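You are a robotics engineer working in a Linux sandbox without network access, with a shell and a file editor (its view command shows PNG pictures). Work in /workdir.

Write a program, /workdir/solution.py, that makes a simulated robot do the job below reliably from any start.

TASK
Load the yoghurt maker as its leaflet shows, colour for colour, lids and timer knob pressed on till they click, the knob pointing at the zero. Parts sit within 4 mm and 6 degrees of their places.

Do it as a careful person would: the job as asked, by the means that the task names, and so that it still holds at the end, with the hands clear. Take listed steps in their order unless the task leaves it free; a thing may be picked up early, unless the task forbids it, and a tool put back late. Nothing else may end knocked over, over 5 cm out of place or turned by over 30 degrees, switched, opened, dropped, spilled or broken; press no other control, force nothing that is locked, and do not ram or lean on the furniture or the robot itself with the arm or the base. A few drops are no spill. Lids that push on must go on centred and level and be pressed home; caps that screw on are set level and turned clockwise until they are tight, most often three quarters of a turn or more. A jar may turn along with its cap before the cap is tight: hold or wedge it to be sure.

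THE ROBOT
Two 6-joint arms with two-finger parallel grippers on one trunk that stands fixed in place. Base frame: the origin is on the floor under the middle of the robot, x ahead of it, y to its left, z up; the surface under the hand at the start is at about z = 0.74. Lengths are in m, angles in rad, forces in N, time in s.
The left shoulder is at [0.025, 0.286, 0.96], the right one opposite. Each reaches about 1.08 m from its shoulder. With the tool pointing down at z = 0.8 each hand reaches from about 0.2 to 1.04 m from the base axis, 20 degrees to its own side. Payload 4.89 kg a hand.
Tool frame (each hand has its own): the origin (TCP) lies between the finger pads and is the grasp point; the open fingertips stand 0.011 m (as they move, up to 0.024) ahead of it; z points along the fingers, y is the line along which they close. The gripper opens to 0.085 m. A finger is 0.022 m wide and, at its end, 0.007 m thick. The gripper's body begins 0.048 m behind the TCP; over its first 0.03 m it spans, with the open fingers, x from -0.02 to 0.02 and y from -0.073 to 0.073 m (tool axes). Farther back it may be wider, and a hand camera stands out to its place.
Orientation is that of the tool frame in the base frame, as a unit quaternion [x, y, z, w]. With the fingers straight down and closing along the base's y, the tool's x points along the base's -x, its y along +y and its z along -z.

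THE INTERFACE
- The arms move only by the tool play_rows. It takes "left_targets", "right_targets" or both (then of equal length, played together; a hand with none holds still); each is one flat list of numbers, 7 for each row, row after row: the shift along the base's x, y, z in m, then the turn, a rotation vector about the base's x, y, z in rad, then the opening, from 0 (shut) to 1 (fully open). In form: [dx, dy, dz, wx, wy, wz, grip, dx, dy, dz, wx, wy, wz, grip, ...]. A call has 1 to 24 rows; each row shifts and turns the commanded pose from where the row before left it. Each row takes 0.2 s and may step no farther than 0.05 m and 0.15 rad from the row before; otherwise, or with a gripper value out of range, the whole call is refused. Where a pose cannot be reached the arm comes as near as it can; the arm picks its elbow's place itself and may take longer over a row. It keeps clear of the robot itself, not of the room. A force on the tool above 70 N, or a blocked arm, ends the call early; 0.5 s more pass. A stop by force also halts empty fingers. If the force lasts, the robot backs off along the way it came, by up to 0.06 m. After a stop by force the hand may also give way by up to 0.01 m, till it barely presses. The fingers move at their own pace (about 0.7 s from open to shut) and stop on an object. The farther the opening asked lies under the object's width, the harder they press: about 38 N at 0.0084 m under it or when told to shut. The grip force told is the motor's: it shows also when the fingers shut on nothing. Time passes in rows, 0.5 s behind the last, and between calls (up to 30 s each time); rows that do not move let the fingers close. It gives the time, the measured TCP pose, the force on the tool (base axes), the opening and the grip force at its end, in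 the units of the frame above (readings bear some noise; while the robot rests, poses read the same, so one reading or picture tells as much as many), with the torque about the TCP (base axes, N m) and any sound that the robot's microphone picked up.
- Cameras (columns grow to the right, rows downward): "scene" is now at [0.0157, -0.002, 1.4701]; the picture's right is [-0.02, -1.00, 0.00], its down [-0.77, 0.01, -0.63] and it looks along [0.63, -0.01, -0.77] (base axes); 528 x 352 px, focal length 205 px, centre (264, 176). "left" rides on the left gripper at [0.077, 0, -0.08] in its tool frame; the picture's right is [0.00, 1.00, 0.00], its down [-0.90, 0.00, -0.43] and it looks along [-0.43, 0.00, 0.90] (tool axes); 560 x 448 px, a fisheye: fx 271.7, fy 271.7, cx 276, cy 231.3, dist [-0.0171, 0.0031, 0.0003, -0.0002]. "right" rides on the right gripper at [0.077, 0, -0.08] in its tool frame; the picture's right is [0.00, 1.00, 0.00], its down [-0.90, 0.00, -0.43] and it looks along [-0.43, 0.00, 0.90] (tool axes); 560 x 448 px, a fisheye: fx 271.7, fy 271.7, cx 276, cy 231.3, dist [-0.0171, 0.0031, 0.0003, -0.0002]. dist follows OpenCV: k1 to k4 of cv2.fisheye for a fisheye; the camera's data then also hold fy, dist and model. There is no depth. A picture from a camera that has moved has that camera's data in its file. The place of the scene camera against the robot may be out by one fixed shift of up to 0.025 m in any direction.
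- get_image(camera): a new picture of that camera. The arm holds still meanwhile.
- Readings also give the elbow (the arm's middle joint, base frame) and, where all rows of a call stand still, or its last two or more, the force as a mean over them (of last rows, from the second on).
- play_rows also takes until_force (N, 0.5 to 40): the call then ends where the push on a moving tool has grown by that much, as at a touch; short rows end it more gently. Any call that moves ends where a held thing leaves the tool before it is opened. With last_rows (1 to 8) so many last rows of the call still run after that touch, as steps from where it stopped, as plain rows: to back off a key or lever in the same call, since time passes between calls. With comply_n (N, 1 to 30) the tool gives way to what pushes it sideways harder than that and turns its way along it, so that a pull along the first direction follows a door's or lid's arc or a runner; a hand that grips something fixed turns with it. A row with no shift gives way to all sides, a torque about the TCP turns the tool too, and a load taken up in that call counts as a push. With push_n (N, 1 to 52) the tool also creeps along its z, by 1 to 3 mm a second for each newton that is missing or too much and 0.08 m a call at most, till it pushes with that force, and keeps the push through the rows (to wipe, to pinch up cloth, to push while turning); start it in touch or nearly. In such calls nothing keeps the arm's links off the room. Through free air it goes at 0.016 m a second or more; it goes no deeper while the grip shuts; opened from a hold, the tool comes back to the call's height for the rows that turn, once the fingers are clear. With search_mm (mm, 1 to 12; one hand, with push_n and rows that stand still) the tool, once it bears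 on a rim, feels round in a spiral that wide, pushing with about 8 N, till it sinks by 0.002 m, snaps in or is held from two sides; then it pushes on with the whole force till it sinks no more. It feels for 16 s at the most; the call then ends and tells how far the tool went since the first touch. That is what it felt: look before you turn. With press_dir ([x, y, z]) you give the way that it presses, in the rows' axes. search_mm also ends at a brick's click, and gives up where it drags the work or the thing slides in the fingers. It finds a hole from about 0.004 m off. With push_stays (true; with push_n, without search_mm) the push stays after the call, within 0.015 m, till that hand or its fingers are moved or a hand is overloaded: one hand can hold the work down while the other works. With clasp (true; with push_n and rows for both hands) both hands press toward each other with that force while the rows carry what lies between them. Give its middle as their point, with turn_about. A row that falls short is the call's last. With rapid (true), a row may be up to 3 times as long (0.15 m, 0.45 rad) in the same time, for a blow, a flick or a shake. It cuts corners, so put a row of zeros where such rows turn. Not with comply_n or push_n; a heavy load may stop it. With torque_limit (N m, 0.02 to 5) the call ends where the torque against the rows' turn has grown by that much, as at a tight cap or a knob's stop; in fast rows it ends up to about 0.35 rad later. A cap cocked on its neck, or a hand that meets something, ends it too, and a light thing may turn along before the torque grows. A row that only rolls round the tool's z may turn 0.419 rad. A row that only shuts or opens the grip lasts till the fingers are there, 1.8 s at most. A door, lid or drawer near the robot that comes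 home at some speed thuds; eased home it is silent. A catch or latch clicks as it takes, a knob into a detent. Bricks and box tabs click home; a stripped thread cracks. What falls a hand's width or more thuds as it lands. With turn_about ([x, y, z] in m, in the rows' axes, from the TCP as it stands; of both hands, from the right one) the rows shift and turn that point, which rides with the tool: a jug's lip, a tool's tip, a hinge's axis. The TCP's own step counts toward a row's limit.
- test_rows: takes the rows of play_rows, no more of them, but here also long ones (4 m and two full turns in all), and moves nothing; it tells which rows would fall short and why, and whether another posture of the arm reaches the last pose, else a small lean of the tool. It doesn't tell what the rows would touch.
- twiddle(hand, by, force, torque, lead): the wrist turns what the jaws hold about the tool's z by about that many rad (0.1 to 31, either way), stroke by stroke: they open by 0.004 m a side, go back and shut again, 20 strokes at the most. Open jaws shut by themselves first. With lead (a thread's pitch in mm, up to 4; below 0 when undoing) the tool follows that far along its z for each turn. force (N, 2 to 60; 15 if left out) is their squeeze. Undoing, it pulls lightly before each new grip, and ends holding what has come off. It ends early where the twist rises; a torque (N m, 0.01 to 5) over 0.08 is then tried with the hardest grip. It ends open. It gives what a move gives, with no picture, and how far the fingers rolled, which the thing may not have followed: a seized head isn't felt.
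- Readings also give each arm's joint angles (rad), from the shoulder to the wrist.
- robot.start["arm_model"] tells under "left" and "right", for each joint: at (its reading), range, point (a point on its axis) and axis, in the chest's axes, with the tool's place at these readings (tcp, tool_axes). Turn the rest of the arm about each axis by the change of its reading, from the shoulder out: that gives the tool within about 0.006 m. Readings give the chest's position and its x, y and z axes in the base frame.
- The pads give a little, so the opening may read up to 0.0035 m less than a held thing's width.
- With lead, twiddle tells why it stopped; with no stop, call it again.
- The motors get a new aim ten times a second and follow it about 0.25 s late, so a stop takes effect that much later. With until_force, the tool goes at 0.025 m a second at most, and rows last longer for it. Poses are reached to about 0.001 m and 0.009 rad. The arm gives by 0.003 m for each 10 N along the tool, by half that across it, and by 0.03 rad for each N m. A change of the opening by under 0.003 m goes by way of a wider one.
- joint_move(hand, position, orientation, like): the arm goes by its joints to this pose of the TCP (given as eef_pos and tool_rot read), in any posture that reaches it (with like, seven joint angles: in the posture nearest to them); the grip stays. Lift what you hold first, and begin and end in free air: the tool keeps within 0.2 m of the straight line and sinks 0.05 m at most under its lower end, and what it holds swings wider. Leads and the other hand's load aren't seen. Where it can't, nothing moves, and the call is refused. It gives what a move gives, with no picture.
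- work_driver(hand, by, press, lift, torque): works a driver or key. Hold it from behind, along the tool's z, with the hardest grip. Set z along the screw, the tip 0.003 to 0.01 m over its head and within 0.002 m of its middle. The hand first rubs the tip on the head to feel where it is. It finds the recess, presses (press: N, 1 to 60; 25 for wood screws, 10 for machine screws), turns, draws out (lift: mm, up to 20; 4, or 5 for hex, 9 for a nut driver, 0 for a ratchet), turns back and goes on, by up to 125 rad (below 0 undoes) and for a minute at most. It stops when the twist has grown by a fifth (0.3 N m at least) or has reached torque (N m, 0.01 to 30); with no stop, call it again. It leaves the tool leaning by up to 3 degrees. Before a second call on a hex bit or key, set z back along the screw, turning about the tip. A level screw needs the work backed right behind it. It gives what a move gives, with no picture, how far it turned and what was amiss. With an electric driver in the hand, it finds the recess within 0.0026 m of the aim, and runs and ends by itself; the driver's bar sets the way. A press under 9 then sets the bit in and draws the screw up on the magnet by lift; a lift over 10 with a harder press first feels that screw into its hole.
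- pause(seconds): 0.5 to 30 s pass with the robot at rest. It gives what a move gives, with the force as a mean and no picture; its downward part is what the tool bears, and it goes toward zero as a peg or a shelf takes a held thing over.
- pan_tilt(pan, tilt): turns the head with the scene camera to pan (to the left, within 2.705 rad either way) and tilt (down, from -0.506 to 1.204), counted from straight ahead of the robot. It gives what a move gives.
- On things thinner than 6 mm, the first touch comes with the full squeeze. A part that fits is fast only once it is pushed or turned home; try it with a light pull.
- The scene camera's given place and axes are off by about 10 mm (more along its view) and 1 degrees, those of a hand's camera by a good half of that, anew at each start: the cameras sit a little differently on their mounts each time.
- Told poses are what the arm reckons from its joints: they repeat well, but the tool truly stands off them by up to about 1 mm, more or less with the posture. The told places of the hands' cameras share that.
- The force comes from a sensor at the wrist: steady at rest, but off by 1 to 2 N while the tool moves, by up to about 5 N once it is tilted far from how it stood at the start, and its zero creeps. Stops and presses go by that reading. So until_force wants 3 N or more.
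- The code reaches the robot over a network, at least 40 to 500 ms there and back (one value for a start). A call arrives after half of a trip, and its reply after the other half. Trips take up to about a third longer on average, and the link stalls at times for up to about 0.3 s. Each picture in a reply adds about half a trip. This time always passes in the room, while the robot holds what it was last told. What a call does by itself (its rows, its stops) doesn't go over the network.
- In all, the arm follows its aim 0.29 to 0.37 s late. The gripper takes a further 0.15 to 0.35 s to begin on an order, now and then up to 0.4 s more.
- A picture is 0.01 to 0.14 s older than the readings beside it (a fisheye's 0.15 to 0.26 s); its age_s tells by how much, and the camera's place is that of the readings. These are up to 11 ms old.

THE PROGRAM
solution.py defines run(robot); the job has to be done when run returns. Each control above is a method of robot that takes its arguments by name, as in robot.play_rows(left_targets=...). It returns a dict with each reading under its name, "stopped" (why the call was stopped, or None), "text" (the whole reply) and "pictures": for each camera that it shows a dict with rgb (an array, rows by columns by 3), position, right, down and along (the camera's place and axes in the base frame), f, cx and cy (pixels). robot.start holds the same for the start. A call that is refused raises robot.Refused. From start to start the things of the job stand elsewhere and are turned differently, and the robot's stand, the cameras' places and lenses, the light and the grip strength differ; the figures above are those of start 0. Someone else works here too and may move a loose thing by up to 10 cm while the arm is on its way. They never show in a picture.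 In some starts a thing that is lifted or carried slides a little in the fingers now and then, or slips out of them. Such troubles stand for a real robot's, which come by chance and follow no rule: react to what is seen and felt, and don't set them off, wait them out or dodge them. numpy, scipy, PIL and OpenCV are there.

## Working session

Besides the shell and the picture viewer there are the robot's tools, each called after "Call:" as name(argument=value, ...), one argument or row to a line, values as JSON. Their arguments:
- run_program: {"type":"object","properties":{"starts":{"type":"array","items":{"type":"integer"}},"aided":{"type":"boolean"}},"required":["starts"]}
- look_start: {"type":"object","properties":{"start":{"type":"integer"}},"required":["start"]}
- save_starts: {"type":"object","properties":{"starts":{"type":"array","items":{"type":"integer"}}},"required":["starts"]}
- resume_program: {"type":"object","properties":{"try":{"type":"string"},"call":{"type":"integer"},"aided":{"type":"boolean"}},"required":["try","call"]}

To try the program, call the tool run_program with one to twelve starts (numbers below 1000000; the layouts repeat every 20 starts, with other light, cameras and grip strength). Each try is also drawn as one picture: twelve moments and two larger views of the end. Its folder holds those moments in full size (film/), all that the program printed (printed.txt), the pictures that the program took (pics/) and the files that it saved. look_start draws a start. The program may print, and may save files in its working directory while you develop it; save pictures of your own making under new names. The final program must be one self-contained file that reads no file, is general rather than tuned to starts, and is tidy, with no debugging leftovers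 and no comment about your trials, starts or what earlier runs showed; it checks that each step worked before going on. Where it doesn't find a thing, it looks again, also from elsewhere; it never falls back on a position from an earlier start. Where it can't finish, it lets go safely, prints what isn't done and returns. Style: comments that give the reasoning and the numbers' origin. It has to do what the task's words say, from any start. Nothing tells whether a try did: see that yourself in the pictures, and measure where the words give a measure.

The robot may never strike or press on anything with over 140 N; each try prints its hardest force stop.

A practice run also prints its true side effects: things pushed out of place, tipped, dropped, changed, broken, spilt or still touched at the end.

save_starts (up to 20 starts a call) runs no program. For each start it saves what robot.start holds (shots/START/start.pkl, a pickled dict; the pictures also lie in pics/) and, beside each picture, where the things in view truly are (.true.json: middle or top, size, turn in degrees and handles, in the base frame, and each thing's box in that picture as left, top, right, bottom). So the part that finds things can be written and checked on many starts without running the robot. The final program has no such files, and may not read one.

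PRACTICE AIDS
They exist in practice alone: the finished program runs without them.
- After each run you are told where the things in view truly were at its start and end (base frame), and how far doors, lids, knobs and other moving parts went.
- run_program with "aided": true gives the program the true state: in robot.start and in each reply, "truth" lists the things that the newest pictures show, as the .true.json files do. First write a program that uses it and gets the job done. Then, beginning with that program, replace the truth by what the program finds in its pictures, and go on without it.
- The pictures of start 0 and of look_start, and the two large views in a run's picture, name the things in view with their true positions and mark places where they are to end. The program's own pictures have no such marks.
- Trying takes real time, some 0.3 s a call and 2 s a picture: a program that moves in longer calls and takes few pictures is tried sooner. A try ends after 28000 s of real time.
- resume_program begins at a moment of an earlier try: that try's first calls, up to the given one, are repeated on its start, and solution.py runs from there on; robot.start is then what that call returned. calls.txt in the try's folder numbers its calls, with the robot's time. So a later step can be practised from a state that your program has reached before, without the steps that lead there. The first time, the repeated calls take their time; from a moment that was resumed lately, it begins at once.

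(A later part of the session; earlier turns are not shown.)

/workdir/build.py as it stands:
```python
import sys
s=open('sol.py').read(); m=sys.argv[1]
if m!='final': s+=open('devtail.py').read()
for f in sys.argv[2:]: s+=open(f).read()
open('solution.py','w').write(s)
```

```bash
cd /workdir && sed -n 1,420p sol.py
```

```text
"""Load the yoghurt maker: six pots, their lids, the timer knob and the hood."""
from dataclasses import dataclass, replace
from itertools import product

import cv2
import numpy as np
from scipy.ndimage import map_coordinates, maximum_filter, maximum_filter1d
from scipy.optimize import least_squares, linear_sum_assignment
from scipy.spatial.transform import Rotation

TABLE = 0.74
UP = np.array([0.0, 0.0, 1.0])


class Trouble(Exception):
    """A step did not go as planned."""


def wrap(angle):
    return (angle + np.pi) % (2 * np.pi) - np.pi


def spin(yaw):
    c, s = np.cos(yaw), np.sin(yaw)
    return np.array([[c, -s, 0.0], [s, c, 0.0], [0.0, 0.0, 1.0]])


def around(yaw, span, step):
    return yaw + np.radians(np.arange(-span, span + step / 2, step))


def unit(vectors):
    return vectors / (np.linalg.norm(vectors, axis=-1, keepdims=True) + 1e-12)


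def apart(a, b):
    return np.hypot(a[0] - b[0], a[1] - b[1])


# ------------------------------------------------------------------ the parts

ALWAYS, NEAR, FAR = 0, 1, -1


def ring(radius, z, side=ALWAYS, x=0.0, y=0.0, count=48):
    """A level circle, as rows of point, outward normal and the side from which it shows."""
    return np.array([[x + radius * np.cos(a), y + radius * np.sin(a), z, np.cos(a), np.sin(a), 0, side]
                     for a in np.linspace(0, 2 * np.pi, count, endpoint=False)])


def frame(half_x, half_y, z, side=ALWAYS, y=0.0, step=0.005):
    """A level rectangle, in the same form."""
    xs, ys = (np.linspace(-half, half, round(2 * half / step) + 2)[1:-1] for half in (half_x, half_y))
    return np.array([[t, y + k * half_y, z, 0, k, 0, side] for k in (-1, 1) for t in xs]
                    + [[k * half_x, y + t, z, k, 0, 0, side] for k in (-1, 1) for t in ys])


def contour(*profile):
    """A round body's contour, as rows of point and direction, from pairs of radius and height."""
    rows = [(0, k * radius, z, 0, 0, 1) for radius, z in profile[1:-1] for k in (-1, 1)]
    for (radius, z), k in ((profile[0], 1), (profile[-1], -1)):
        rows += [(k * radius * np.cos(a), radius * np.sin(a), z, -k * np.sin(a), np.cos(a), 0) for a in around(0, 60, 30)]
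    return np.array(rows)


@dataclass(frozen=True, eq=False)
class Kind:
    name: str
    outline: np.ndarray
    blocks: list
    width: float = 0.0
    tips: float = 0.0
    slack: float = 0.0
    tints: dict = None
    contour: np.ndarray = None

    @property
    def height(self):
        return max(block[-1] for block in self.blocks)


WELLS = [(0.072 * column, 0.036 * row) for row in (1, -1) for column in (-1, 0, 1)]
SHAFT = (0.056, -0.114)
TRAY, CONSOLE, WELL_FLOOR = 0.042, 0.030, 0.020

MAKER = Kind('yoghurt maker',
             np.vstack([ring(0.026, TRAY, x=x, y=y, count=36) for x, y in WELLS]
                       + [frame(0.1116, 0.0756, TRAY), frame(0.1212, 0.025, 0.0286, y=-0.1143)]),
             [(0, -0.027, 0.122, 0.113, 0, CONSOLE), (0, 0, 0.112, 0.076, 0, TRAY)])
POT = Kind('pot', ring(0.020, 0.0625), [(0, 0, 0, 0, 0.025, 0.066)], width=0.050, tips=0.032, slack=0.3,
           tints={'pink': (0.30, 0.07), 'brown': (0.28, -0.11), 'white': (0.02, -0.04)},
           contour=contour((0.022, -0.029), *((0.0228, z) for z in (-0.022, -0.011, 0, 0.012)),
                           *((0.020, z) for z in (0.024, 0.027, 0.030))))
LID = Kind('lid', np.vstack([ring(0.0257, 0.0136, FAR), ring(0.0254, 0.0001, NEAR)]),
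           [(0, 0, 0, 0, 0.026, 0.014)], width=0.052, tips=0.003, slack=1.15,
           tints={'red': (0.87, 0.04), 'brown': (0.23, -0.02), 'blue': (-0.29, 0.46)},
           contour=contour(*((0.0256, z) for z in (-0.007, 0, 0.007))))
KNOB = Kind('knob', np.vstack([ring(0.0154, 0.0172), ring(0.0158, 0.0005, NEAR)]),
            [(0, 0, 0, 0, 0.016, 0.018)], width=0.032, tips=0.003, slack=0.8, tints={'': (-0.05, 0.08)},
            contour=contour(*((0.0156, z) for z in (-0.009, 0, 0.008))))
HOOD = Kind('hood', np.vstack([frame(0.0243, 0.0075, 0.0987, step=0.002), frame(0.1156, 0.0796, 0.077, FAR, step=0.008)]),
            [(0, 0, 0.116, 0.08, 0, 0.08), (0, 0, 0.025, 0.008, 0, 0.1)], width=0.016, tips=0.084, slack=0.1, tints={'': (0, 0)},
            contour=contour(*((0.009, z) for z in np.linspace(-0.025, 0.025, 7))))
BACKDROP = Kind('leaflets', np.zeros((0, 7)),
                [(x, 0.9 + 0.5 * rise, half, 0.585, 0, rise + 0.04)
                 for x, half in ((0, 0.245), (0.8, 0.4)) for rise in np.arange(0, 0.25, 0.04)]
                + [(1.0, 0, 0.45, 0.5, 0, 0.06)])


@dataclass(frozen=True, eq=False)
class Thing:
    kind: Kind
    at: np.ndarray
    yaw: float = 0.0
    colour: str = ''

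    def __str__(self):
        return f'{self.colour} {self.kind.name}'.strip()

    def point(self, x, y, z):
        return self.at + spin(self.yaw) @ [x, y, z]

    def local(self, point):
        return (point - self.at) @ spin(self.yaw)

    def edges(self):
        turn = spin(self.yaw).T
        return self.at + self.kind.outline[:, :3] @ turn, self.kind.outline[:, 3:6] @ turn

    def blocks(self):
        return [(*self.point(x, y, 0)[:2], self.yaw, half_x, half_y, radius, self.at[2] + top)
                for x, y, half_x, half_y, radius, top in self.kind.blocks]

    def shell(self):
        """Points round the thing's foot and top."""
        x, y, half_x, half_y, radius, top = self.kind.blocks[0]
        rims = [ring(radius, z, count=16) if radius else frame(half_x, half_y, z, step=0.012) for z in (0, top)]
        return self.point(x, y, 0) + np.vstack(rims)[:, :3] @ spin(self.yaw).T


@dataclass(frozen=True, eq=False)
class Fallen:
    """A part that does not stand upright on the table."""
    part: Thing
    middle: np.ndarray
    axis: np.ndarray

    def bulk(self):
        """An upright thing that encloses the part however it is turned."""
        kind = self.part.kind
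        if kind is HOOD:
            return Thing(HOOD, np.array([*self.middle[:2], TABLE]), np.arctan2(self.axis[1], self.axis[0]))
        radius = np.hypot(kind.width, kind.height) / 2
        return replace(self.part, kind=replace(kind, blocks=[(0, 0, 0, 0, radius, 2 * radius)]), at=self.middle - radius * UP)


def distances(points, things):
    """How far each point is beside, and how far above, each block of the things."""
    x, y, yaw, half_x, half_y, radius, top = np.array([b for t in things for b in t.blocks()]).T
    dx, dy = points[:, :1] - x, points[:, 1:2] - y
    u = np.abs(dx * np.cos(yaw) + dy * np.sin(yaw)) - half_x
    v = np.abs(dy * np.cos(yaw) - dx * np.sin(yaw)) - half_y
    beside = np.hypot(np.maximum(u, 0), np.maximum(v, 0)) + np.minimum(np.maximum(u, v), 0) - radius
    return beside, points[:, 2:3] - top


# ------------------------------------------------------------------ seeing

def at_pixels(image, pixels):
    column, row = np.moveaxis(np.rint(pixels).astype(int), -1, 0)
    return image[np.clip(row, 0, image.shape[0] - 1), np.clip(column, 0, image.shape[1] - 1)]


class View:
    """A picture with its camera's geometry."""

    def __init__(self, picture, mount=np.zeros(6), cast=np.zeros(2)):
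        self.cast = cast
        self.rgb = cv2.GaussianBlur(picture['rgb'].astype(np.float32) / 255, (0, 0), 0.7)
        self.lab = cv2.cvtColor(self.rgb, cv2.COLOR_RGB2Lab)
        self.told_at = np.array(picture['position'], float)
        self.told_axes = Rotation.from_matrix(np.array([picture[k] for k in ('right', 'down', 'along')]).T)
        self.focal = np.array([picture['f'], picture.get('fy', picture['f'])])
        self.centre = np.array([picture['cx'], picture['cy']])
        self.fisheye = picture.get('dist')
        rows, columns = self.rgb.shape[:2]
        v, u = np.mgrid[:rows, :columns]
        self.clear = np.pad(np.ones((rows - 8, columns - 8), np.uint8), 4)
        if self.fisheye is not None:
            self.clear[np.hypot(u - columns / 2, v - rows / 2) > columns / 2 - 10] = 0
        self.remount(mount)

    def remount(self, mount):
        self.at = self.told_at + self.told_axes.apply(mount[:3])
        self.axes = (self.told_axes * Rotation.from_rotvec(mount[3:])).as_matrix()

    def project(self, points):
        q = (points - self.at) @ self.axes
        if self.fisheye is None:
            return q[..., :2] / np.maximum(q[..., 2:], 1e-3) * self.focal + self.centre
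        off = np.hypot(q[..., 0], q[..., 1]) + 1e-12
        angle = np.arctan2(off, q[..., 2])
        bent = angle * np.polyval([*self.fisheye[::-1], 1], np.minimum(angle, 1.5) ** 2)
        return q[..., :2] * (bent / off)[..., None] * self.focal + self.centre

    def cover(self, points):
        """Rule out the part of the picture that a body with these corners hides."""
        hull = cv2.convexHull(self.project(points).astype(np.int32))
        cv2.fillConvexPoly(self.clear, hull, 0)
        cv2.polylines(self.clear, [hull], True, 0, 7)

    def shows(self, points, others=()):
        u, v = np.moveaxis(self.project(points), -1, 0)
        shown = map_coordinates(self.clear, [v, u], order=0) > 0
        if others:
            sight = (self.at - points) / (self.at[2] - points[:, 2:])
            for rise in (0.004, 0.012, 0.022, 0.033, 0.046, 0.06):
                shown &= (np.maximum(*distances(points + rise * sight, others)) > 0.002).all(1)
        return shown

    def sample(self, image, pixels):
        return np.stack([map_coordinates(image[..., c], [pixels[..., 1], pixels[..., 0]], order=1)
                         for c in range(3)], -1)

    def tints(self, rgb):
        """The logarithms of red and of blue over green."""
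        return np.log((rgb[..., ::2] + 0.01) / (rgb[..., 1:2] + 0.01)) - self.cast

    def likeness(self, part, pixels):
        tints = self.tints(at_pixels(self.rgb, pixels))
        return np.maximum(1 - np.linalg.norm(tints - part.kind.tints[part.colour], axis=-1) / 0.25, 0)

    def contour_scores(self, part, middles, axes, blur, soft):
        dy, dx = np.gradient(cv2.GaussianBlur(self.lab, (0, 0), blur), axis=(0, 1))
        field = self.clear * ((dx + 1j * dy) ** 2).sum(-1) / ((dx * dx + dy * dy).sum(-1) + soft ** 2)
        sight = self.at - middles
        side = unit(np.cross(axes, sight))
        front = np.cross(side, axes) * np.sign((sight * axes).sum(1, keepdims=True))
        frames = np.stack([front, side, axes], 1)
        points = middles[:, None] + part.kind.contour[:, :3] @ frames
        pixels = self.project(points)
        along = (self.project(points + 1e-4 * part.kind.contour[:, 3:] @ frames) - pixels) @ [1, 1j]
        length = np.abs(along) + 1e-9
        edges = -(at_pixels(field, pixels) * along.conj() ** 2 / length).real.sum(1) / length.sum(1)
        inside = 0.65 * pixels + 0.35 * pixels.mean(1, keepdims=True)
        return edges * np.sqrt(self.likeness(part, inside).mean(1))

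    def edge_map(self, grid):
        pixels = self.project(grid).astype(np.float32)
        lab = cv2.GaussianBlur(cv2.remap(self.lab, pixels, None, cv2.INTER_LINEAR), (0, 0), 0.8)
        shown = cv2.erode(cv2.remap(self.clear, pixels, None, cv2.INTER_NEAREST), np.ones((3, 3)))
        dy, dx = np.gradient(lab, axis=(0, 1))
        weight = shown / ((dx * dx + dy * dy).sum(-1) + 2.0 ** 2)
        return np.dstack([(dx * dx - dy * dy).sum(-1) * weight, 2 * (dx * dy).sum(-1) * weight, shown])

    def find_edges(self, points, normals, reach):
        pixels = self.project(points)
        along = self.project(points + 1e-4 * np.cross(normals, UP)) - pixels
        along /= np.linalg.norm(along, axis=1, keepdims=True)
        across = along[:, ::-1] * [1, -1]
        steps = np.arange(-reach - 0.75, reach + 0.76, 0.25)
        line = pixels[:, None] + across[:, None] * steps[:, None]
        profile = np.mean([self.sample(self.lab, line + k * along[:, None]) for k in (-1, 0, 1)], 0)
        slope = np.linalg.norm((profile[:, 4:] - profile[:, :-4]) * [1, 1.5, 1.5], axis=-1)
        best = slope.argmax(1)
        inner = np.clip(best, 1, slope.shape[1] - 2)
        before, peak, after = (slope[np.arange(len(best)), inner + k] for k in (-1, 0, 1))
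        offset = steps[2:-2][inner] + 0.125 * (before - after) / (before - 2 * peak + after - 1e-9)
        weight = np.where(best == inner, np.minimum(peak / 4, 1), 0)
        return pixels + across * np.clip(offset, -reach, reach)[:, None], across, weight


def search(views, kind, middle, span, yaws=(0.0,), cell=0.002, least=0.4):
    """Places within span of middle where the kind's outline matches, best first, with scores."""
    outline = kind.outline
    half, spread = int(np.hypot(*outline[:, :2].T).max() / cell) + 2, int(span / cell)
    ticks = np.arange(-half - spread, half + spread + 1) * cell
    plane = np.dstack([*np.meshgrid(ticks, ticks), np.zeros((len(ticks),) * 2)]) + middle
    scores = np.zeros((len(yaws), 2 * spread + 1, 2 * spread + 1))
    for z in set(outline[:, 2]):
        total = sum(view.edge_map(plane + z * UP) for view in views)
        edges = (total[..., :2] / np.maximum(total[..., 2:], min(2, len(views)))).astype(np.float32)
        level = outline[outline[:, 2] == z]
        for score, yaw in zip(scores, yaws):
            column, row = (np.rint(level[:, :3] @ spin(yaw).T / cell).astype(int) + half).T[:2]
            twice = 2 * (np.arctan2(level[:, 4], level[:, 3]) + yaw)
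            pattern = np.zeros((2 * half + 1, 2 * half + 1, 2), np.float32)
            np.add.at(pattern, (row, column), np.stack([np.cos(twice), np.sin(twice)], 1))
            score += cv2.matchTemplate(edges, pattern, cv2.TM_CCORR) / len(outline)
    top = scores.max(0)
    peaks = np.argwhere((top == maximum_filter(top, half)) & (top > least))
    found = [(top[r, c], Thing(kind, plane[r + half, c + half], yaws[scores[:, r, c].argmax()])) for r, c in peaks]
    return sorted(found, key=lambda item: -item[0])


def best(matches):
    if not matches:
        raise Trouble('the maker is not in sight')
    return max(matches, key=lambda match: match[0])[1]


class Trace:
    """The edges that one picture shows near a thing's outline."""

    def __init__(self, view, thing, reach, others=()):
        points, normals = thing.edges()
        sight = view.at - points
        distance = np.linalg.norm(sight, axis=1)
        right_side = thing.kind.outline[:, 6] * ((sight * normals).sum(1) / distance - 0.02) >= 0
        self.view, self.shown = view, right_side & view.shows(points, others)
        self.zoom = max(1, 0.18 / np.median(distance))
        self.pixels, self.across, self.weight = view.find_edges(
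            points[self.shown], normals[self.shown], reach * self.zoom)

    def misses(self, thing):
        pixels = self.view.project(thing.edges()[0][self.shown])
        return ((pixels - self.pixels) * self.across).sum(1) * self.weight / self.zoom

    def hits(self, thing):
        return self.weight[np.abs(self.misses(thing)) < 0.8 * self.weight].sum()


def agreement(traces, thing):
    shown = sum(trace.shown.sum() for trace in traces)
    return sum(trace.hits(thing) for trace in traces) / max(shown, 0.2 * len(thing.kind.outline))


def fit(views, thing, free='xy', others=()):
    """The thing moved to where its outline lies on the pictures' edges, and the share that does."""
    basis = np.eye(4)[['xyzr'.index(c) for c in free]] * [1e-3, 1e-3, 1e-3, 1e-2]

    def moved(change):
        step = change @ basis
        return replace(thing, at=thing.at + step[:3], yaw=thing.yaw + step[3])

    change = np.zeros(len(free))
    for reach in (3.5, 2.5, 2):
        traces = [Trace(view, moved(change), reach, others) for view in views]
        change = least_squares(lambda c: np.concatenate([t.misses(moved(c)) for t in traces] + [0.1 * c]),
                               change, loss='soft_l1', f_scale=0.3).x
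    return moved(change), agreement(traces, moved(change))


def locate(view, thing, span, drops=(0.0,)):
    """The thing as the picture shows it within span of where it is thought to be, and the share that fits."""
    yaws = around(thing.yaw, 6, 1.5) if thing.kind is HOOD else (thing.yaw,)
    free = 'xy' + 'z' * (len(drops) > 1) + 'r' * (len(yaws) > 1)
    fits = [fit([view], replace(rough, colour=thing.colour), free) for drop in drops
            for _, rough in search([view], thing.kind, thing.at - drop * UP, span, yaws, 0.001, 0.1)[:2]]
    return max(fits, key=lambda item: item[1], default=(thing, 0.0))


def calibrate(views, maker):
    """The camera's true seat on the hand, and the maker's place, from several pictures of the maker."""
    traces = []
    for view in views:
        for _, rough in search([view], MAKER, maker.at, 0.03, around(maker.yaw, 4, 2))[:1]:
            traces.append(Trace(view, fit([view], rough, 'xyzr')[0], 2.5))
    if len(traces) < 4:
        raise Trouble('the maker shows in too few pictures')

    def apply(state):
        for view in views:
            view.remount(state[:6] * 1e-3)
        return replace(maker, at=maker.at + [*state[6:8] * 1e-3, 0], yaw=maker.yaw + state[8] * 1e-3)

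    def errors(state):
        placed = apply(state)
        return np.concatenate([trace.misses(placed) for trace in traces] + [0.05 * state[:6]])

    state = np.zeros(9)
    for _ in range(3):
        state = least_squares(errors, state, loss='soft_l1', f_scale=0.3).x
        placed = apply(state)
        traces = [Trace(trace.view, placed, 2) for trace in traces]
    if agreement(traces, placed) < 0.5:
        raise Trouble('the pictures of the maker disagree')
    return state[:6] * 1e-3, placed


def tint(views, points, others=()):
    """A surface's colour, as the logarithms of red and of blue over green."""
    samples = [(view, at_pixels(view.rgb, view.project(points[view.shows(points, others)]))) for view in views]
    tints = np.vstack([view.tints(rgb) for view, rgb in samples])
    brightness = np.vstack([rgb for _, rgb in samples]).sum(1)
    return np.median(tints[brightness <= np.median(brightness)], 0) if len(tints) else np.zeros(2)


def over_views(views, points, rate):
    """The mean of rate(view, chosen) over the views that show each point from nearly above."""
    total, count = np.zeros((2, len(points)))
    for view in views:
        chosen = view.shows(points) & (apart(points.T, view.at) < 0.2)
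        if chosen.any():
            total[chosen] += rate(view, chosen)
            count += chosen
    return total / np.maximum(count, 3)


def find_fallen(views, part, points):
    """The part, lying any way round with its middle at one of the points, and its score."""
    random = np.random.default_rng(0)
    likeness = over_views(views, points, lambda view, chosen: view.likeness(part, view.project(points[chosen])))
    middles = np.repeat(points[np.argsort(-likeness)[:3000]], 30, 0)
    axes = unit(random.normal(size=middles.shape))
    for spread, blur, soft in ((0.001, 2, 1), (0.004, 1.5, 1.5), (0.0025, 1, 2), (0.0015, 0.5, 3), (0.001, 0.3, 4), (0.0005, 0.3, 4)):
        middles = middles + spread * random.normal(size=middles.shape)
        axes = unit(axes + spread / 0.025 * random.normal(size=axes.shape)) * random.choice([-1, 1], (len(axes), 1))
        scores = over_views(views, middles, lambda view, chosen: view.contour_scores(
            part, middles[chosen], axes[chosen], blur, soft))
        fittest = np.repeat(np.argsort(-scores)[:300], 30)
        middles, axes = middles[fittest], axes[fittest]
    return Fallen(part, middles[0], axes[0]), scores.max()


def pointer(view, knob):
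    """The knob, turned to where its red bar points."""
    ticks = np.linspace(-0.014, 0.014, 113)
    flat = np.dstack(np.meshgrid(ticks, ticks, [0.0])).reshape(-1, 3)
    flat = flat[np.linalg.norm(flat, axis=1) < 0.014]
```

```bash
cd /workdir && sed -n 420,760p sol.py
```

```text
    flat = flat[np.linalg.norm(flat, axis=1) < 0.014]
    rgb = view.sample(view.rgb, view.project(knob.at + 0.0185 * UP + flat))
    red = (rgb[:, 0] - rgb[:, 1]) / (rgb.sum(1) + 0.05)
    red -= np.median(red)
    strength = np.percentile(red, 98)
    weight = np.clip(red / max(strength, 1e-6) - 0.5, 0, 0.3) + 1e-9
    axis = np.linalg.eigh(np.cov(flat.T, aweights=weight))[1][:, -1]
    axis *= np.sign(weight @ flat @ axis)
    return replace(knob, yaw=np.arctan2(axis[1], axis[0]))


# ------------------------------------------------------------------ moving

OPEN = 0.085
HOVER = 0.89
CLEAR = 0.022


@dataclass(frozen=True, eq=False)
class Pose:
    at: np.ndarray
    yaw: float
    lean: float = 0.0

    @property
    def axes(self):
        c, s = np.cos(self.lean), np.sin(self.lean)
        return spin(self.yaw) @ np.array([[-c, 0, s], [0, 1, 0], [-s, 0, -c]])

    def raised(self, by):
        return replace(self, at=self.at + by * UP)

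    def at_height(self, z):
        return self.raised(z - self.at[2])


def glide(start, goal, stride, turn=0.12):
    swing = abs(goal.yaw - start.yaw) + abs(goal.lean - start.lean)
    count = int(max(np.linalg.norm(goal.at - start.at) / stride, swing / turn)) + 1
    return [Pose(start.at + t * (goal.at - start.at), start.yaw + t * (goal.yaw - start.yaw),
                 start.lean + t * (goal.lean - start.lean)) for t in np.arange(1, count + 1) / count]


def fingertip(gap):
    return np.sqrt(0.0575 ** 2 - (gap / 2 - 0.0057) ** 2) - 0.033


def finger(gap, side):
    tip, inner = fingertip(gap), gap / 2
    sections = [(0.011, inner, tip), (0.011, inner + 0.007, tip), (0.011, inner + 0.014, tip - 0.008),
                (0.011, inner + 0.014, tip - 0.022), (0.011, inner, tip - 0.038),
                (0.014, inner + 0.018, tip - 0.038), (0.014, inner + 0.031, tip - 0.054),
                (0.02, inner + 0.033, -0.05), (0.02, inner, -0.05), (0.02, 0.073, -0.075)]
    return np.array([(k * x, side * y, z) for x, y, z in sections for k in (-1, 0, 1)])


HOUSING = np.array([(0, 0, z, 0.042) for z in (-0.11, -0.15, -0.19)]
                   + [(0.082, 0, -0.098, 0.024), (0.055, 0, -0.11, 0.02), (-0.04, 0, -0.1, 0.028)])


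def holding_pose(thing, yaw, lean=0.0):
    """The hand's pose with the pads on the thing's sides."""
    ahead = spin(yaw)[:, 0]
    tips = thing.at + (thing.kind.tips + 0.011 * abs(np.sin(lean))) * UP + 0.007 * np.sin(lean) * ahead
    return Pose(tips - fingertip(thing.kind.width) * Pose(tips, yaw, lean).axes[:, 2], yaw, lean)


class Arm:
    def __init__(self, robot, side):
        self.robot, self.side, self.reply = robot, side, robot.start
        self.sign = 1 if side == 'left' else -1
        self.base = np.add(robot.start['chest position'], robot.start['arm_model'][side]['point'][0])
        self.rest = Pose(np.array([0.38, 0.5 * self.sign, 1.1]), 0.0)
        self.gap = OPEN
        self.mount, self.cast = np.zeros(6), np.zeros(2)
        self.load, self.clicked = None, False
        self.aim = self.pose.at

    def reading(self, name):
        return self.reply[f'{self.side}_{name}']

    @property
    def pose(self):
        _, y, z = Rotation.from_quat(self.reading('tool_rot')).as_matrix().T
        yaw = np.arctan2(-y[0], y[1])
        return self.unwound(Pose(np.array(self.reading('eef_pos')), yaw, np.arctan2(z @ spin(yaw)[:, 0], -z[2])))

    def heading(self, pose):
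        x, y, _ = pose.at - 0.242 * pose.axes[:, 2] - self.base
        return np.arctan2(y, x) + self.sign * np.arcsin(min(1, 0.134 / np.hypot(x, y)))

    def unwound(self, pose):
        heading = self.heading(pose)
        return replace(pose, yaw=heading + wrap(pose.yaw - heading))

    def posture(self, pose):
        """Reach to spare, roll to spare, and the wrist as spheres."""
        x, _, z = pose.axes.T
        out, side, _ = spin(self.heading(pose)).T
        link = np.cross(z, side)
        link /= np.linalg.norm(link)
        wrist = pose.at - 0.242 * z
        bend = wrist - 0.1 * link
        span = np.hypot((bend - self.base) @ out, bend[2] - self.base[2])
        roll = np.arctan2(-x @ np.cross(link, z), -x @ link)
        forearm = bend + self.sign * 0.134 * side
        centres = [wrist, bend, bend - 0.025 * link, (bend + forearm) / 2,
                   *(forearm + share * (self.base - forearm) for share in (0, 0.1, 0.2, 0.3))]
        return min(0.817 - span, span - 0.2), 3.054 - abs(roll), np.c_[centres, [0.048] * len(centres)]

    def reaches(self, pose, spare=0.004):
        reach, roll, _ = self.posture(pose)
        return reach > spare and roll > 0.04

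    def body(self, pose, gap, load=None):
        fingers = np.vstack([finger(gap, 1), finger(gap, -1)]) @ pose.axes.T + pose.at
        points = np.vstack([fingers, load.shell()]) if load else fingers
        return np.vstack([np.c_[points, np.zeros(len(points))], self.posture(pose)[2],
                          np.c_[HOUSING[:, :3] @ pose.axes.T + pose.at, HOUSING[:, 3]]])

    def hold(self, thing):
        pose = self.pose
        self.load = replace(thing, at=(thing.at - pose.at) @ spin(pose.yaw), yaw=thing.yaw - pose.yaw)

    def carried(self, pose=None):
        pose = pose or self.pose
        return self.load and replace(self.load, at=pose.at + spin(pose.yaw) @ self.load.at,
                                     yaw=pose.yaw + self.load.yaw)

    def delivering(self, target, yaw, lean):
        return Pose(target.at - spin(yaw) @ self.load.at, yaw, lean)

    def play(self, rows, **options):
        flat = [float(value) for row in rows for value in (*row, self.gap / OPEN)]
        try:
            self.reply = self.robot.play_rows(**{f'{self.side}_targets': flat}, **options)
        except self.robot.Refused as refusal:
            raise Trouble(f'a move of the {self.side} hand was refused: {refusal}') from refusal
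        self.clicked |= 'snap' in self.reply['text']
        self.aim = self.aim + np.sum(rows, 0)[:3]
        error = self.pose.at - self.aim
        self.aim += error * (1 if self.reply['stopped'] or np.linalg.norm(error) > 0.0016 else 0.2)
        return self.reply['stopped']

    def follow(self, way, stride=0.04, **options):
        here = self.pose
        at, axes, rows = self.aim, Rotation.from_quat(self.reading('tool_rot')).as_matrix(), []
        for corner in map(self.unwound, way):
            for pose in glide(here, corner, stride):
                rows.append([*pose.at - at, *Rotation.from_matrix(pose.axes @ axes.T).as_rotvec()])
                at, axes = pose.at, pose.axes
            here = corner
        rows.append(np.zeros(6))
        for first in range(0, len(rows), 24):
            if self.play(rows[first:first + 24], **options):
                return self.reply['stopped']

    def move(self, *way, **options):
        stopped = self.follow(way, **options)
        if stopped:
            raise Trouble(f'the {self.side} hand was stopped: {stopped}')

    def grip(self, gap):
        self.gap = float(np.clip(gap, 0, OPEN))
        self.play([np.zeros(6)])

    def lifted_way(self, corners, things):
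        way = [corners[0]] + [p for a, b in zip(corners, corners[1:]) for p in glide(a, b, 0.02)]
        floor = TABLE + CLEAR - self.load.at[2] if self.load else HOVER
        heights = []
        for pose in way:
            body = self.body(pose, self.reading('finger_gap'), self.carried(pose))
            beside, above = (d - body[:, 3:] for d in distances(body, things))
            heights.append(max(floor, pose.at[2] + np.max(CLEAR - above[beside < 0.013], initial=-1)))
        heights = maximum_filter1d(heights, 3)
        if not self.load:
            heights = np.maximum(heights, [pose.at[2] for pose in way])
        return [pose.at_height(z) for pose, z in zip(way, heights)]

    def travel(self, goal, things, over_table=None):
        start, goal = self.pose, self.unwound(goal)
        middle, line = (start.at + goal.at) / 2, goal.at - start.at
        hub = self.base + (middle - self.base) * min(1, 0.6 / apart(middle, self.base))
        hub[2] = middle[2]
        vias = [(start.at, goal.at), (hub, hub)]
        if self.load:
            aside = np.cross(line, UP) / (np.hypot(*line[:2]) + 1e-9)
            lanes = [(start.at + a * line + offset * aside, start.at + b * line + offset * aside)
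                     for offset in (-0.12, -0.08, -0.04, 0.04, 0.08, 0.12) for a, b in ((0, 0.6), (0.2, 0.8), (0.4, 1))]
            vias += [lane for lane in lanes if all(map(over_table, lane))]
        ways = [self.lifted_way([start, replace(start, at=a), replace(goal, at=b), goal], things) for a, b in vias]
        ways = [way for way in ways if all(self.reaches(pose, 0.001) for pose in way)]
        if not ways:
            raise Trouble(f'the {self.side} hand has no clear way')
        lowest = min(pose.at[2] for way in ways for pose in way)
        way = min(ways, key=lambda poses: sum(pose.at[2] - lowest + 0.015 for pose in poses))
        self.move(*way, goal, stride=0.03 if self.load else 0.045)

    def look(self):
        view = View(self.robot.get_image(camera=self.side)['pictures'][self.side], self.mount, self.cast)
        pose, gap = self.pose, self.reading('finger_gap')
        for side in (1, -1):
            corners = finger(gap, side)
            view.cover(corners[:18] @ pose.axes.T + pose.at)
            view.cover(np.vstack([corners[12:], [0.02, 0, -0.07]]) @ pose.axes.T + pose.at)
        return view


# ------------------------------------------------------------------ the job

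STEPS = [Thing(kind, np.array([*well, z]), colour=colour)
         for row in (WELLS[:3], WELLS[3:])
         for kind, z in ((POT, WELL_FLOOR), (LID, WELL_FLOOR + 0.056))
         for well, colour in zip(row, kind.tints)]
STEPS += [Thing(KNOB, np.array([*SHAFT, CONSOLE]), np.pi), Thing(HOOD, np.array([0, 0, WELL_FLOOR]))]
VIEWPOINTS = [((0.06, -0.04), (0.24, -0.05), (0.22, 0.12), (0.04, 0.12)),
              ((0.15, 0.2), (0.32, 0.15), (0.34, 0.0), (0.15, -0.13))]
ENTRY = {POT: 0.022, LID: 0.011, KNOB: 0.012, HOOD: 0.07}
YAWS = np.radians(np.arange(-180, 180, 5))
LEANS = np.radians([0, 10, -10, 18, -18, -26, -34, -42, -48])
TIGHT, ROOMY = 0.008, 0.014


class Job:
    def __init__(self, robot):
        self.robot = robot
        self.arms = self.left, self.right = Arm(robot, 'left'), Arm(robot, 'right')
        self.active = None
        self.maker = self.backdrop = self.bounds = self.origin = None
        self.loose, self.fallen, self.done = [], [], []

    def place_of(self, step):
        return replace(step, at=self.maker.point(*step.at), yaw=self.maker.yaw + step.yaw)

    def things(self, *but):
        return [self.maker, self.backdrop, *map(self.place_of, self.done),
                *(thing for thing in self.loose if thing not in but),
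                *(fallen.bulk() for fallen in self.fallen if fallen not in but)]

    def use(self, arm):
        if self.active not in (None, arm):
            self.active.travel(self.active.rest, self.things())
        self.active = arm

    def look_from(self, arm, x, y, height, turn=0.0):
        self.use(arm)
        yaw = self.maker.yaw + turn
        pose = Pose(self.maker.point(x, y, height - 0.08) + 0.077 * spin(yaw)[:, 0], yaw)
        while arm.posture(pose)[0] < 0.015 and apart(pose.at, arm.base) > 0.5:
            pose = replace(pose, at=pose.at + 0.01 * (arm.base - pose.at) * [1, 1, 0])
        heading = arm.heading(pose)
        arm.travel(replace(pose, yaw=heading + np.clip(wrap(yaw - heading), -2.8, 2.8)), self.things())
        return arm.look()

    def begin(self):
        views = [View(picture) for picture in self.robot.start['pictures'].values()]
        for arm in self.arms:
            arm.move(arm.pose.at_height(1.1), arm.rest)
        for pan in (0.0, 0.4, -0.4):
            self.robot.pan_tilt(pan=pan, tilt=0.885)
            views.append(View(self.robot.get_image(camera='scene')['pictures']['scene']))
            try:
                return self.measure_maker(views)
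            except Trouble as trouble:
                print(f'Looking again: {trouble}')
                self.use(None)
                views = []
        raise Trouble('the maker is not in sight')

    def measure_maker(self, overviews):
        self.maker = best([match for view in overviews for match in search(
            [view], MAKER, [0.6, 0, TABLE], 0.35, np.radians(np.arange(0, 360, 4)), 0.004)])
        self.backdrop = replace(self.maker, kind=BACKDROP)
        for arm in self.arms:
            views = [self.look_from(arm, 0, -0.03, 0.32)]
            self.maker = best(search(views, MAKER, self.maker.at, 0.08, around(self.maker.yaw, 8, 2)))
            views += [self.look_from(arm, *spot) for spot in (
                (0.04, 0.0, 0.24, 1.2), (0.0, -0.04, 0.24, 2.4), (-0.05, -0.02, 0.3, 1.6),
                (-0.04, 0.02, 0.24, -0.6), (0.05, -0.03, 0.28, -1.5), (0.0, 0.03, 0.24, -2.4))]
            arm.mount, self.maker = calibrate(views, self.maker)
            console = self.maker.point(0, SHAFT[1], 0) + frame(0.11, 0.018, CONSOLE)[:, :3] @ spin(self.maker.yaw).T
            arm.cast += tint(views, console)
        self.backdrop = replace(self.maker, kind=BACKDROP)

    def survey(self):
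        views = []
        for spots in VIEWPOINTS:
            for arm in sorted(self.arms, key=lambda a: a is not self.active):
                arm.grip(OPEN)
                views += [self.look_from(arm, -arm.sign * x, y, 0.31) for x, y in spots]
            self.recognise(views)
            if not self.missing():
                break
        if self.bounds is None:
            local = [self.backdrop.local(point) for thing in (self.maker, *self.loose) for point in thing.shell()]
            self.bounds = np.min(local, 0)[:2], np.max(local, 0)[:2]
        for part in self.missing():
            self.look_for(part, views)

    def missing(self):
        wanted = [step for step in STEPS if step not in self.done]
        for thing in self.loose:
            wanted.remove(next(step for step in wanted if str(step) == str(thing)))
        return wanted

    def look_for(self, part, views):
        least = min(part.kind.width, part.kind.height) / 2
        (left, front), (right, back) = self.bounds[0] - 0.03, self.bounds[1] + 0.03
        points = np.mgrid[left:right:0.007, front:back:0.007, least:0.15:0.007].reshape(3, -1).T
        points = self.backdrop.at + points @ spin(self.backdrop.yaw).T
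        for thing in [replace(self.maker, at=self.maker.at - (TRAY - WELL_FLOOR) * UP), *self.things()[1:]]:
            points = points[np.maximum(*distances(points, [thing])).min(1) > least - 0.006]
        fallen, score = find_fallen(views, part, points)
        if score > 0.2:
            self.fallen.append(fallen)

    def over_table(self, point):
        low, high = self.bounds
        return np.all(np.abs(self.backdrop.local(point)[:2] - (low + high) / 2) < (high - low) / 2 - 0.025)

    def recognise(self, views):
        self.loose, self.fallen = [], []
        rough = best(search(views, MAKER, self.maker.at, 0.12, around(self.maker.yaw, 30, 2), least=0.2))
        self.maker = fit(views, rough, 'xyr', [replace(step, at=rough.point(*step.at)) for step in self.done])[0]
        for kind in (POT, HOOD, LID, KNOB):
            wanted = [step.colour for step in STEPS if step.kind is kind and step not in self.done]
            found = self.find(views, kind, len(wanted))
            if kind is KNOB:
                found = [pointer(min(views, key=lambda view: np.linalg.norm(view.at - knob.at)), knob) for knob in found]
            if kind in (POT, LID) and found:
                face = np.vstack([ring(radius, kind.outline[0, 2], count=12)[:, :3] for radius in (0.005, 0.01, 0.015)])
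                tints = [tint(views, thing.at + face, [t for t in self.things() + found if t is not thing]) for thing in found]
                costs = [[np.sum((seen - kind.tints[colour]) ** 2) for colour in wanted] for seen in tints]
                found = [replace(found[i], colour=wanted[j]) for i, j in zip(*linear_sum_assignment(costs))]
            self.loose += found

    def find(self, views, kind, count):
        if not count:
            return []
        yaws, cell = (around(0, 90, 3), 0.003) if kind is HOOD else ((0.0,), 0.002)
        taken = [self.maker, *self.loose]
```

```bash
cd /workdir && sed -n 760,1046p sol.py
```

```text
        taken = [self.maker, *self.loose]
        roughs = [thing for _, thing in search(views, kind, self.maker.point(0, 0.06, 0), 0.45, yaws, cell, 0.25)
                  if distances(thing.at[None], taken)[0].min() > 0.01]
        fits = sorted((fit(views, rough, 'xyr' if kind is HOOD else 'xy') for rough in roughs[:count + 6]),
                      key=lambda item: -item[1])
        return [thing for thing, share in fits[:count] if share > 0.46]

    def refind(self, view, thing, span, drops=(0.0,)):
        seen, share = locate(view, thing, span, drops)
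        if share < 0.33:
            raise Trouble(f'the {thing} is not where it should be')
        return pointer(view, seen) if thing.kind is KNOB else seen

    def strain(self, arm, pose, lift, gap, things):
        """How awkward the pose is for the arm; infinite if it cannot take it."""
        over = pose.at_height(max(HOVER, pose.at[2] + lift))
        (reach, roll, _), (reach_over, _, _) = arm.posture(pose), arm.posture(over)
        reach = min(reach, reach_over)
        if reach < 0.004 or roll < 0.08:
            return np.inf
        body = arm.body(pose, gap)
        room = (np.maximum(*distances(body, things)) - body[:, 3:]).min(0)
        if room.min() < 0.001 or (body[:, 2] - body[:, 3])[body[:, 3] > 0].min() < TABLE + 0.012:
            return np.inf
        return (4 * np.sum(np.maximum(1 - room / 0.015, 0) ** 2) + 3 * max(1 - reach / 0.025, 0) ** 2
                + 0.1 * (3 - roll) + max(1 - roll / 0.3, 0) + 2 * abs(pose.lean) + 0.3 * (arm is not self.active))

    def effort(self, arm, thing, yaw, lean, things, play):
        lift = max(0.045, ENTRY[thing.kind] + CLEAR)
        return self.strain(arm, holding_pose(thing, yaw, lean), lift, thing.kind.width + play, things)

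    def direct_plan(self, thing, target, but):
        things, plans = self.things(but), [(np.inf,)]
        turn = target.yaw - thing.yaw
        for arm in self.arms:
            for lean in LEANS[:5] if thing.kind is HOOD else (0.0,):
                yaws = thing.yaw + np.array([0, np.pi]) if thing.kind is HOOD else YAWS
                ends = yaws + turn if thing.kind in (KNOB, HOOD) else yaws
                take = np.array([self.effort(arm, thing, yaw, lean, things, ROOMY) for yaw in yaws])
                put = np.array([self.effort(arm, target, yaw, lean, things, TIGHT)
                                + 8 * apart(target.at - 0.077 * spin(yaw)[:, 0], self.maker.at) for yaw in ends])
                i, j = ((take + put).argmin(),) * 2 if thing.kind in (KNOB, HOOD) else (take.argmin(), put.argmin())
                plans.append((take[i] + put[j], arm, yaws[i], ends[j], lean))
        return min(plans, key=lambda plan: plan[0])

    def best_grasp(self, thing, things):
        yaws = thing.yaw + np.array([0, np.pi]) if thing.kind is HOOD else YAWS
        return min(((self.effort(arm, thing, yaw, lean, things, ROOMY), arm, yaw, lean)
                    for arm in self.arms for lean in LEANS for yaw in yaws), key=lambda grasp: grasp[0])

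    def free_spots(self, thing, others):
        (left, front), (right, back) = self.bounds[0] + 0.07, self.bounds[1] - 0.07
        spots = [replace(thing, at=self.backdrop.point(x, y, 0))
                 for x in np.arange(left, right, 0.02) for y in np.arange(front, back, 0.02)]
        shells = np.vstack([other.shell() for other in others])
        rooms = [min(distances(spot.shell(), others)[0].min(), distances(shells, [spot])[0].min()) for spot in spots]
        costs = [apart(spot.at, thing.at) + 10 * max(0.035 - room, 0) for spot, room in zip(spots, rooms)]
        return [spots[i] for i in np.argsort(costs) if rooms[i] > 0.012]

    def shift(self, thing, suits):
        things = self.things(thing)
        cost, arm, yaw, lean = self.best_grasp(thing, things)
        turns = (0.0,) if thing.kind is HOOD else np.radians(np.arange(-60, 61, 10))
        for spot in self.free_spots(thing, things) if cost < np.inf else ():
            cost, turn = min((self.effort(arm, spot, yaw + turn, lean, things, TIGHT) + abs(turn), turn)
                             for turn in turns)
            spot = replace(spot, yaw=spot.yaw + turn)
            if cost < np.inf and suits(spot):
                self.pick(arm, thing, yaw, lean)
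                return self.set_down(arm, spot, yaw + turn)
        raise Trouble(f'the {thing} cannot be shifted')

    def bring_near(self, thing, target):
        if np.isinf(self.best_grasp(thing, self.things(thing))[0]):
            for other in sorted(self.loose, key=lambda other: apart(other.at, thing.at))[1:]:
                cost, arm, yaw, lean = self.best_grasp(thing, self.things(thing, other))
                if cost < np.inf:
                    self.shift(other, lambda spot: self.handy(spot) and self.effort(
                        arm, thing, yaw, lean, [*self.things(thing, other), spot], ROOMY) < cost + 1)
                    break
        return self.shift(thing, lambda spot: self.handy(spot) and self.direct_plan(spot, target, thing)[0] < np.inf)

    def handy(self, thing):
        return min(apart(thing.at, arm.base) for arm in self.arms) < 0.86

    def pick(self, arm, thing, yaw, lean):
        self.use(arm)
        arm.grip(thing.kind.width + ROOMY)
        pose = holding_pose(thing, yaw, lean)
        arm.travel(pose.at_height(max(HOVER, pose.at[2] + 0.06)), self.things())
        seen = self.refind(arm.look(), thing, 0.012)
        if thing.kind is HOOD:
            yaw += wrap(seen.yaw - thing.yaw)
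        pose = holding_pose(seen, yaw, lean)
        arm.move(pose.at_height(arm.pose.at[2]))
        arm.move(pose, stride=0.01, until_force=6)
        seen = self.refind(arm.look(), seen, 0.006)
        if apart(holding_pose(seen, yaw, lean).at, pose.at) > 0.001:
            arm.move(holding_pose(seen, yaw, lean))
        across = pose.axes[:, 1]
        self.close_on(arm, replace(seen, at=seen.at + across * ((arm.pose.at - seen.at) @ across)), thing.kind.width, 0.003)
        self.loose.remove(thing)
        self.origin = seen, yaw
        arm.move(arm.pose.raised(0.015), stride=0.01)

    def close_on(self, arm, thing, width, doubt):
        arm.grip(width - 0.012)
        if abs(arm.reading('finger_gap') - width + 0.001) > doubt:
            raise Trouble(f'the fingers did not close on the {thing}')
        arm.hold(thing)

    def check_load(self, arm, view):
        held = arm.carried()
        seen = self.refind(view, held, 0.007, (0, 0.004, 0.008, 0.012))
        if held.kind in (POT, HOOD) and apart(seen.at, held.at) < 0.008:
            sight = seen.at + held.kind.height * UP - view.at
            seen = replace(seen, at=seen.at + sight * ((held.at - seen.at)[:2] @ sight[:2]) / (sight[:2] @ sight[:2]))
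        arm.hold(seen)
        if held.kind is not HOOD:
            view.cover(seen.shell())

    def check_maker(self, view):
        roughs = [rough for _, rough in search([view], MAKER, self.maker.at, 0.016, around(self.maker.yaw, 4, 1), least=0.1)]
        maker, share = max((fit([view], rough, 'xyr', self.things()[2:]) for rough in [self.maker, *roughs[:1]]),
                           key=lambda item: item[1])
        if share < 0.35:
            raise Trouble('the maker is not where it was')
        self.maker = maker

    def release(self, arm, play=TIGHT):
        thing = arm.carried()
        arm.grip(arm.reading('finger_gap') + play)
        arm.load = self.origin = None
        arm.move(arm.pose.at_height(max(HOVER, arm.pose.at[2] + 0.05)), stride=0.02)
        return thing

    def set_down(self, arm, spot, yaw):
        pose = arm.delivering(spot, yaw, arm.pose.lean)
        arm.travel(pose.raised(CLEAR), self.things(), self.over_table)
        arm.follow([pose.raised(-0.006)], stride=0.003, until_force=4)
        thing = self.release(arm)
        self.loose.append(replace(thing, at=np.array([*thing.at[:2], TABLE])))
        return self.loose[-1]

    def insert(self, arm, step, yaw, lean):
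        kind, target = step.kind, self.place_of(step)
        pose = arm.delivering(target, yaw, lean)
        arm.travel(pose.at_height(max(0.87, pose.at[2] + ENTRY[kind] + CLEAR)), self.things(), self.over_table)
        view = arm.look()
        self.check_load(arm, view)
        self.check_maker(view)
        target = self.place_of(step)
        if kind in (KNOB, HOOD):
            error = wrap(target.yaw - arm.load.yaw - yaw)
            yaw += error if kind is KNOB else wrap(2 * error) / 2
        pose = arm.delivering(target, yaw, lean)
        arm.move(pose.at_height(arm.pose.at[2]))
        arm.clicked = False
        arm.follow([pose.raised(min(ENTRY[kind], 0.022) + 0.004)], stride=0.01, until_force=6)
        arm.follow([pose.raised(-0.005)], stride=0.003, until_force=5)
        if kind in (POT, HOOD) and arm.pose.at[2] - pose.at[2] > 0.004:
            arm.play([np.zeros(6)] * 2, push_n=10, search_mm=6, press_dir=[0, 0, -1])
        for force in (10, 18) if kind in (LID, KNOB) else ():
            if not arm.clicked:
                arm.play([np.zeros(6)] * 5, push_n=force)
        if arm.pose.at[2] - pose.at[2] > 0.015 or (kind in (LID, KNOB) and not arm.clicked):
            raise Trouble(f'the {step} did not go home')
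        self.release(arm)
        if kind in (POT, HOOD):
            self.refind(arm.look(), target, 0.004)
        self.done.append(step)

    def fallen_grasps(self, fallen):
        kind, axis = fallen.part.kind, fallen.axis
        for yaw in YAWS:
            ahead, across, _ = spin(yaw).T
            askew, tilt = abs(axis @ across), np.arctan2(axis @ ahead, axis[2])
            if askew < (0.05 if kind is HOOD else 0.3):
                width, cost = kind.width, 8 * askew
                turns = [(tilt - np.sign(tilt) * np.pi / 2, 0 if kind is HOOD else 25)] * (kind is not LID)
                turns += [(tilt, 0), (tilt - np.sign(tilt) * 2 * np.pi, 0)] * (kind is not HOOD)
            elif askew > 0.98 and kind is POT:
                width, cost, turns = kind.height, 0, [(0, 22)]
            else:
                continue
            for lean, depth in product(np.radians(np.arange(-70, 46, 5)), (0.01, 0.003)):
                z = Pose(fallen.middle, yaw, lean).axes[:, 2]
                tips = fallen.middle + depth * z
                tips[2] = max(tips[2], TABLE + 0.003 + 0.011 * abs(np.sin(lean)))
                ends = [(cost + extra - 100 * depth + 8 * abs(lean + turn - end) + 2 * abs(end), end)
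                        for turn, extra in turns for end in np.radians(np.arange(-75, 46, 5))
                        if abs(lean + turn - end) < kind.slack]
                if ends:
                    yield Pose(tips - fingertip(width) * z, yaw, lean), width, ends

    def plan_rescue(self, fallen):
        things, kind, bulk = self.things(fallen), fallen.part.kind, fallen.bulk()
        plans = []
        for (take, width, ends), arm in product(self.fallen_grasps(fallen), self.arms):
            strain = self.strain(arm, take, 0.1, width + ROOMY, things)
            plans += [(cost + strain, arm, take, width, lean) for cost, lean in ends if strain < np.inf]
        spots, tried = self.free_spots(replace(bulk, yaw=self.maker.yaw), things)[:60:4], set()
        for _, arm, take, width, lean in sorted(plans, key=lambda plan: plan[0]):
            if (arm, lean) in tried:
                continue
            tried.add((arm, lean))
            offset = (take.at - fallen.middle) @ take.axes
            height = 0.09 if kind is HOOD else bulk.kind.height / 2 - 0.004
            yaws = take.yaw + self.maker.yaw - bulk.yaw + np.array([0, np.pi]) if kind is HOOD else YAWS[::3]
            puts = [Pose(spot.at + height * UP + Pose(spot.at, yaw, lean).axes @ offset, yaw, lean)
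                    for spot in spots for yaw in yaws]
            strains = [self.strain(arm, put, 0.1, width + ROOMY, things) + 5 * apart(put.at, take.at) for put in puts]
            if min(strains, default=np.inf) < np.inf:
                return arm, take, width, puts[np.argmin(strains)]
        raise Trouble(f'the fingers cannot get at the fallen {fallen.part}')

    def rescue(self, fallen):
        arm, take, width, put = self.plan_rescue(fallen)
        things, bulk = self.things(fallen), fallen.bulk()
        self.use(arm)
        arm.grip(width + ROOMY)
        arm.travel(take.at_height(max(HOVER, take.at[2] + 0.06)), self.things())
        arm.move(take, stride=0.01, until_force=6)
        self.close_on(arm, bulk, width, 0.006)
        self.fallen.remove(fallen)
        arm.travel(put.raised(CLEAR), things, self.over_table)
        arm.follow([put.raised(-0.025)], stride=0.003, until_force=4)
        self.release(arm, ROOMY)

    def do(self, step):
        target = self.place_of(step)
        options = [thing for thing in self.loose if (thing.kind, thing.colour) == (step.kind, step.colour)]
        if not options:
            raise Trouble(f'no {step} is in sight')
        if step.kind is HOOD:
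            target = replace(target, yaw=options[0].yaw + wrap(2 * (target.yaw - options[0].yaw)) / 2)
        plan, thing = min(((self.direct_plan(t, target, t), t) for t in options),
                          key=lambda option: (option[0][0], apart(option[1].at, target.at)))
        if np.isinf(plan[0]):
            thing = self.bring_near(thing, target)
            plan = self.direct_plan(thing, target, thing)
            if np.isinf(plan[0]):
                raise Trouble(f'no hand can bring the {thing} to its place')
        _, arm, yaw, end, lean = plan
        self.pick(arm, thing, yaw, lean)
        self.insert(arm, step, end, lean)

    def let_go(self):
        arm = self.active
        if arm.load and arm.reading('finger_gap') > arm.gap + 0.005:
            if self.origin:
                origin, self.origin = self.origin, None
                self.set_down(arm, *origin)
            else:
                arm.follow([arm.pose.at_height(TABLE + 0.02)], stride=0.005, until_force=4)
        arm.load = self.origin = None
        arm.grip(arm.reading('finger_gap') + TIGHT)
        arm.follow([arm.pose.at_height(max(HOVER, arm.pose.at[2]))], stride=0.02)

    def recover(self):
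        self.let_go()
        self.survey()
        for _ in range(3):
            if self.fallen:
                self.rescue(self.fallen[0])
                self.survey()

    def work(self):
        self.begin()
        self.survey()
        for step in STEPS:
            for attempt in range(5):
                try:
                    if attempt:
                        self.recover()
                    self.do(step)
                    break
                except Trouble as trouble:
                    print(f'{step}: {trouble}')
            else:
                break
        self.let_go()
        self.use(None)


def run(robot):
    Job(robot).work()
```

```bash
cd /workdir && python3 build.py log && cat off.py show.py && ls runs
```

```text
import json,glob,pickle,os,sys
_src=open('/workdir/sol.py').read(); exec(_src)
_t=open('/workdir/devtail.py').read(); exec(_t[:_t.index('class Spy')])
exec(_t[_t.index('def diff'):_t.index('class Dev')])
from mont import mont
KN={k.name:k for k in (POT,LID,KNOB,HOOD,MAKER)}
def unplain(p): return p and Thing(KN[p[0]],np.array(p[1]),p[2],p[3])
def rundir(r): a,b=str(r).split('.'); return f'/workdir/runs/{int(a):03d}_start{b}'
def log(r,recal=False):
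    L=pickle.load(open(rundir(r)+'/log.pkl','rb'))
    F=sorted([f for f in glob.glob(rundir(r)+'/pics/*.png') if not os.path.basename(f).startswith('000')],key=lambda f:int(os.path.basename(f).split('_')[0])); assert len(F)==len(L),(len(F),len(L))
    for e,f in zip(L,F): e['file']=f[:-4]; e['run']=r
    # calibration pictures get the mount found later
    for side in('left','right'):
        ms=[e['mount'] for e in L if e['cam']==side and e['mount'] is not None and np.any(e['mount'])]
        for e in L:
            if e['cam']==side and ms: e['mount']=ms[-1]
    if recal:
        mk=unplain([e for e in L if 'survey' in e['stack']][0]['maker'])
        for side in('left','right'):
            V=[view(dict(e,mount=np.zeros(6))) for e in L if e['cam']==side and 'begin' in e['stack']]
            m,_=calibrate(V,mk)
            for e in L:
                if e['cam']==side: e['mount']=m
    return L
def picture(e):
    f=e['file']; d=json.load(open(f+'.json')); d['rgb']=cv2.imread(f+'.png')[...,::-1].copy(); return d
class FakeArm(Arm):
    def __init__(s,e): s.e=e; s.side=e['cam']; s.mount=e['mount']; s.cast=e.get('cast',np.zeros(2)); s.robot=s; s.load=None
    def get_image(s,camera): return {'pictures':{camera:picture(s.e)}}
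    pose=property(lambda s:Pose(*s.e['pose']))
    def reading(s,n): return s.e['gap']
def view(e):
    v=FakeArm(e).look(); v.raw=picture(e)['rgb']; v.truth=true_things(e['truth']); v.e=e; return v
def nearest(v,kind,at):
    c=[t for t in v.truth if t.kind is kind]; return min(c,key=lambda t:np.linalg.norm(t.at-at)) if c else None
def crop(v,centre,half,scale,curves=(),mask=True):
    u0,v0=(v.project(np.array(centre))-half).astype(int)
    M=np.array([[scale,0,-(u0-0.5)*scale-0.5],[0,scale,-(v0-0.5)*scale-0.5]],float)
    n=int(2*half*scale); im=cv2.warpAffine(v.raw[...,::-1].copy(),M,(n,n),flags=cv2.INTER_CUBIC)
    if mask:
        m=cv2.warpAffine(v.clear,M,(n,n),flags=cv2.INTER_NEAREST); im[cv2.morphologyEx(m,cv2.MORPH_GRADIENT,np.ones((2,2)))>0]=(255,255,0)
    for P,col in curves:
        for q in (v.project(P) if P.shape[1]==3 else P)@M[:,:2].T+M[:,2]: cv2.circle(im,tuple(np.rint(q*16).astype(int)),16,col,-1,cv2.LINE_AA,4)
    return im
from off import *
def groups(r):
    G=[];last=-9
    for i,e in enumerate(log(r)):
        if 'survey' in e['stack']:
            if i!=last+1 or (len(G[-1])==16): G.append([])
            G[-1].append(e); last=i
    return G
def show(items,n=4,half=75):
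    ims=[]
    for r,g,p in items:
        S=groups(r)[g]; S=sorted(S,key=lambda e:apart(picture(e)['position'],p))[:n+2]
        V=[v for v in map(view,S) if v.shows(np.array([p]))[0]][:n]
        ims+=[crop(v,p,half,150/half,mask=False) for v in V]+[np.zeros((2,2,3),np.uint8)]*(n-len(V))
    mont(ims,'v/l.png',n)
002_start1
003_start18
004_start16
005_start3
006_start18
007_start38
008_start18
011_start4
012_start0
012_start1
012_start11
012_start16
012_start18
012_start19
012_start7
012_start9
013_start2
013_start3
013_start5
013_start7
014_start10
014_start12
014_start13
014_start14
014_start15
014_start17
014_start6
014_start8
015_start25
015_start26
```

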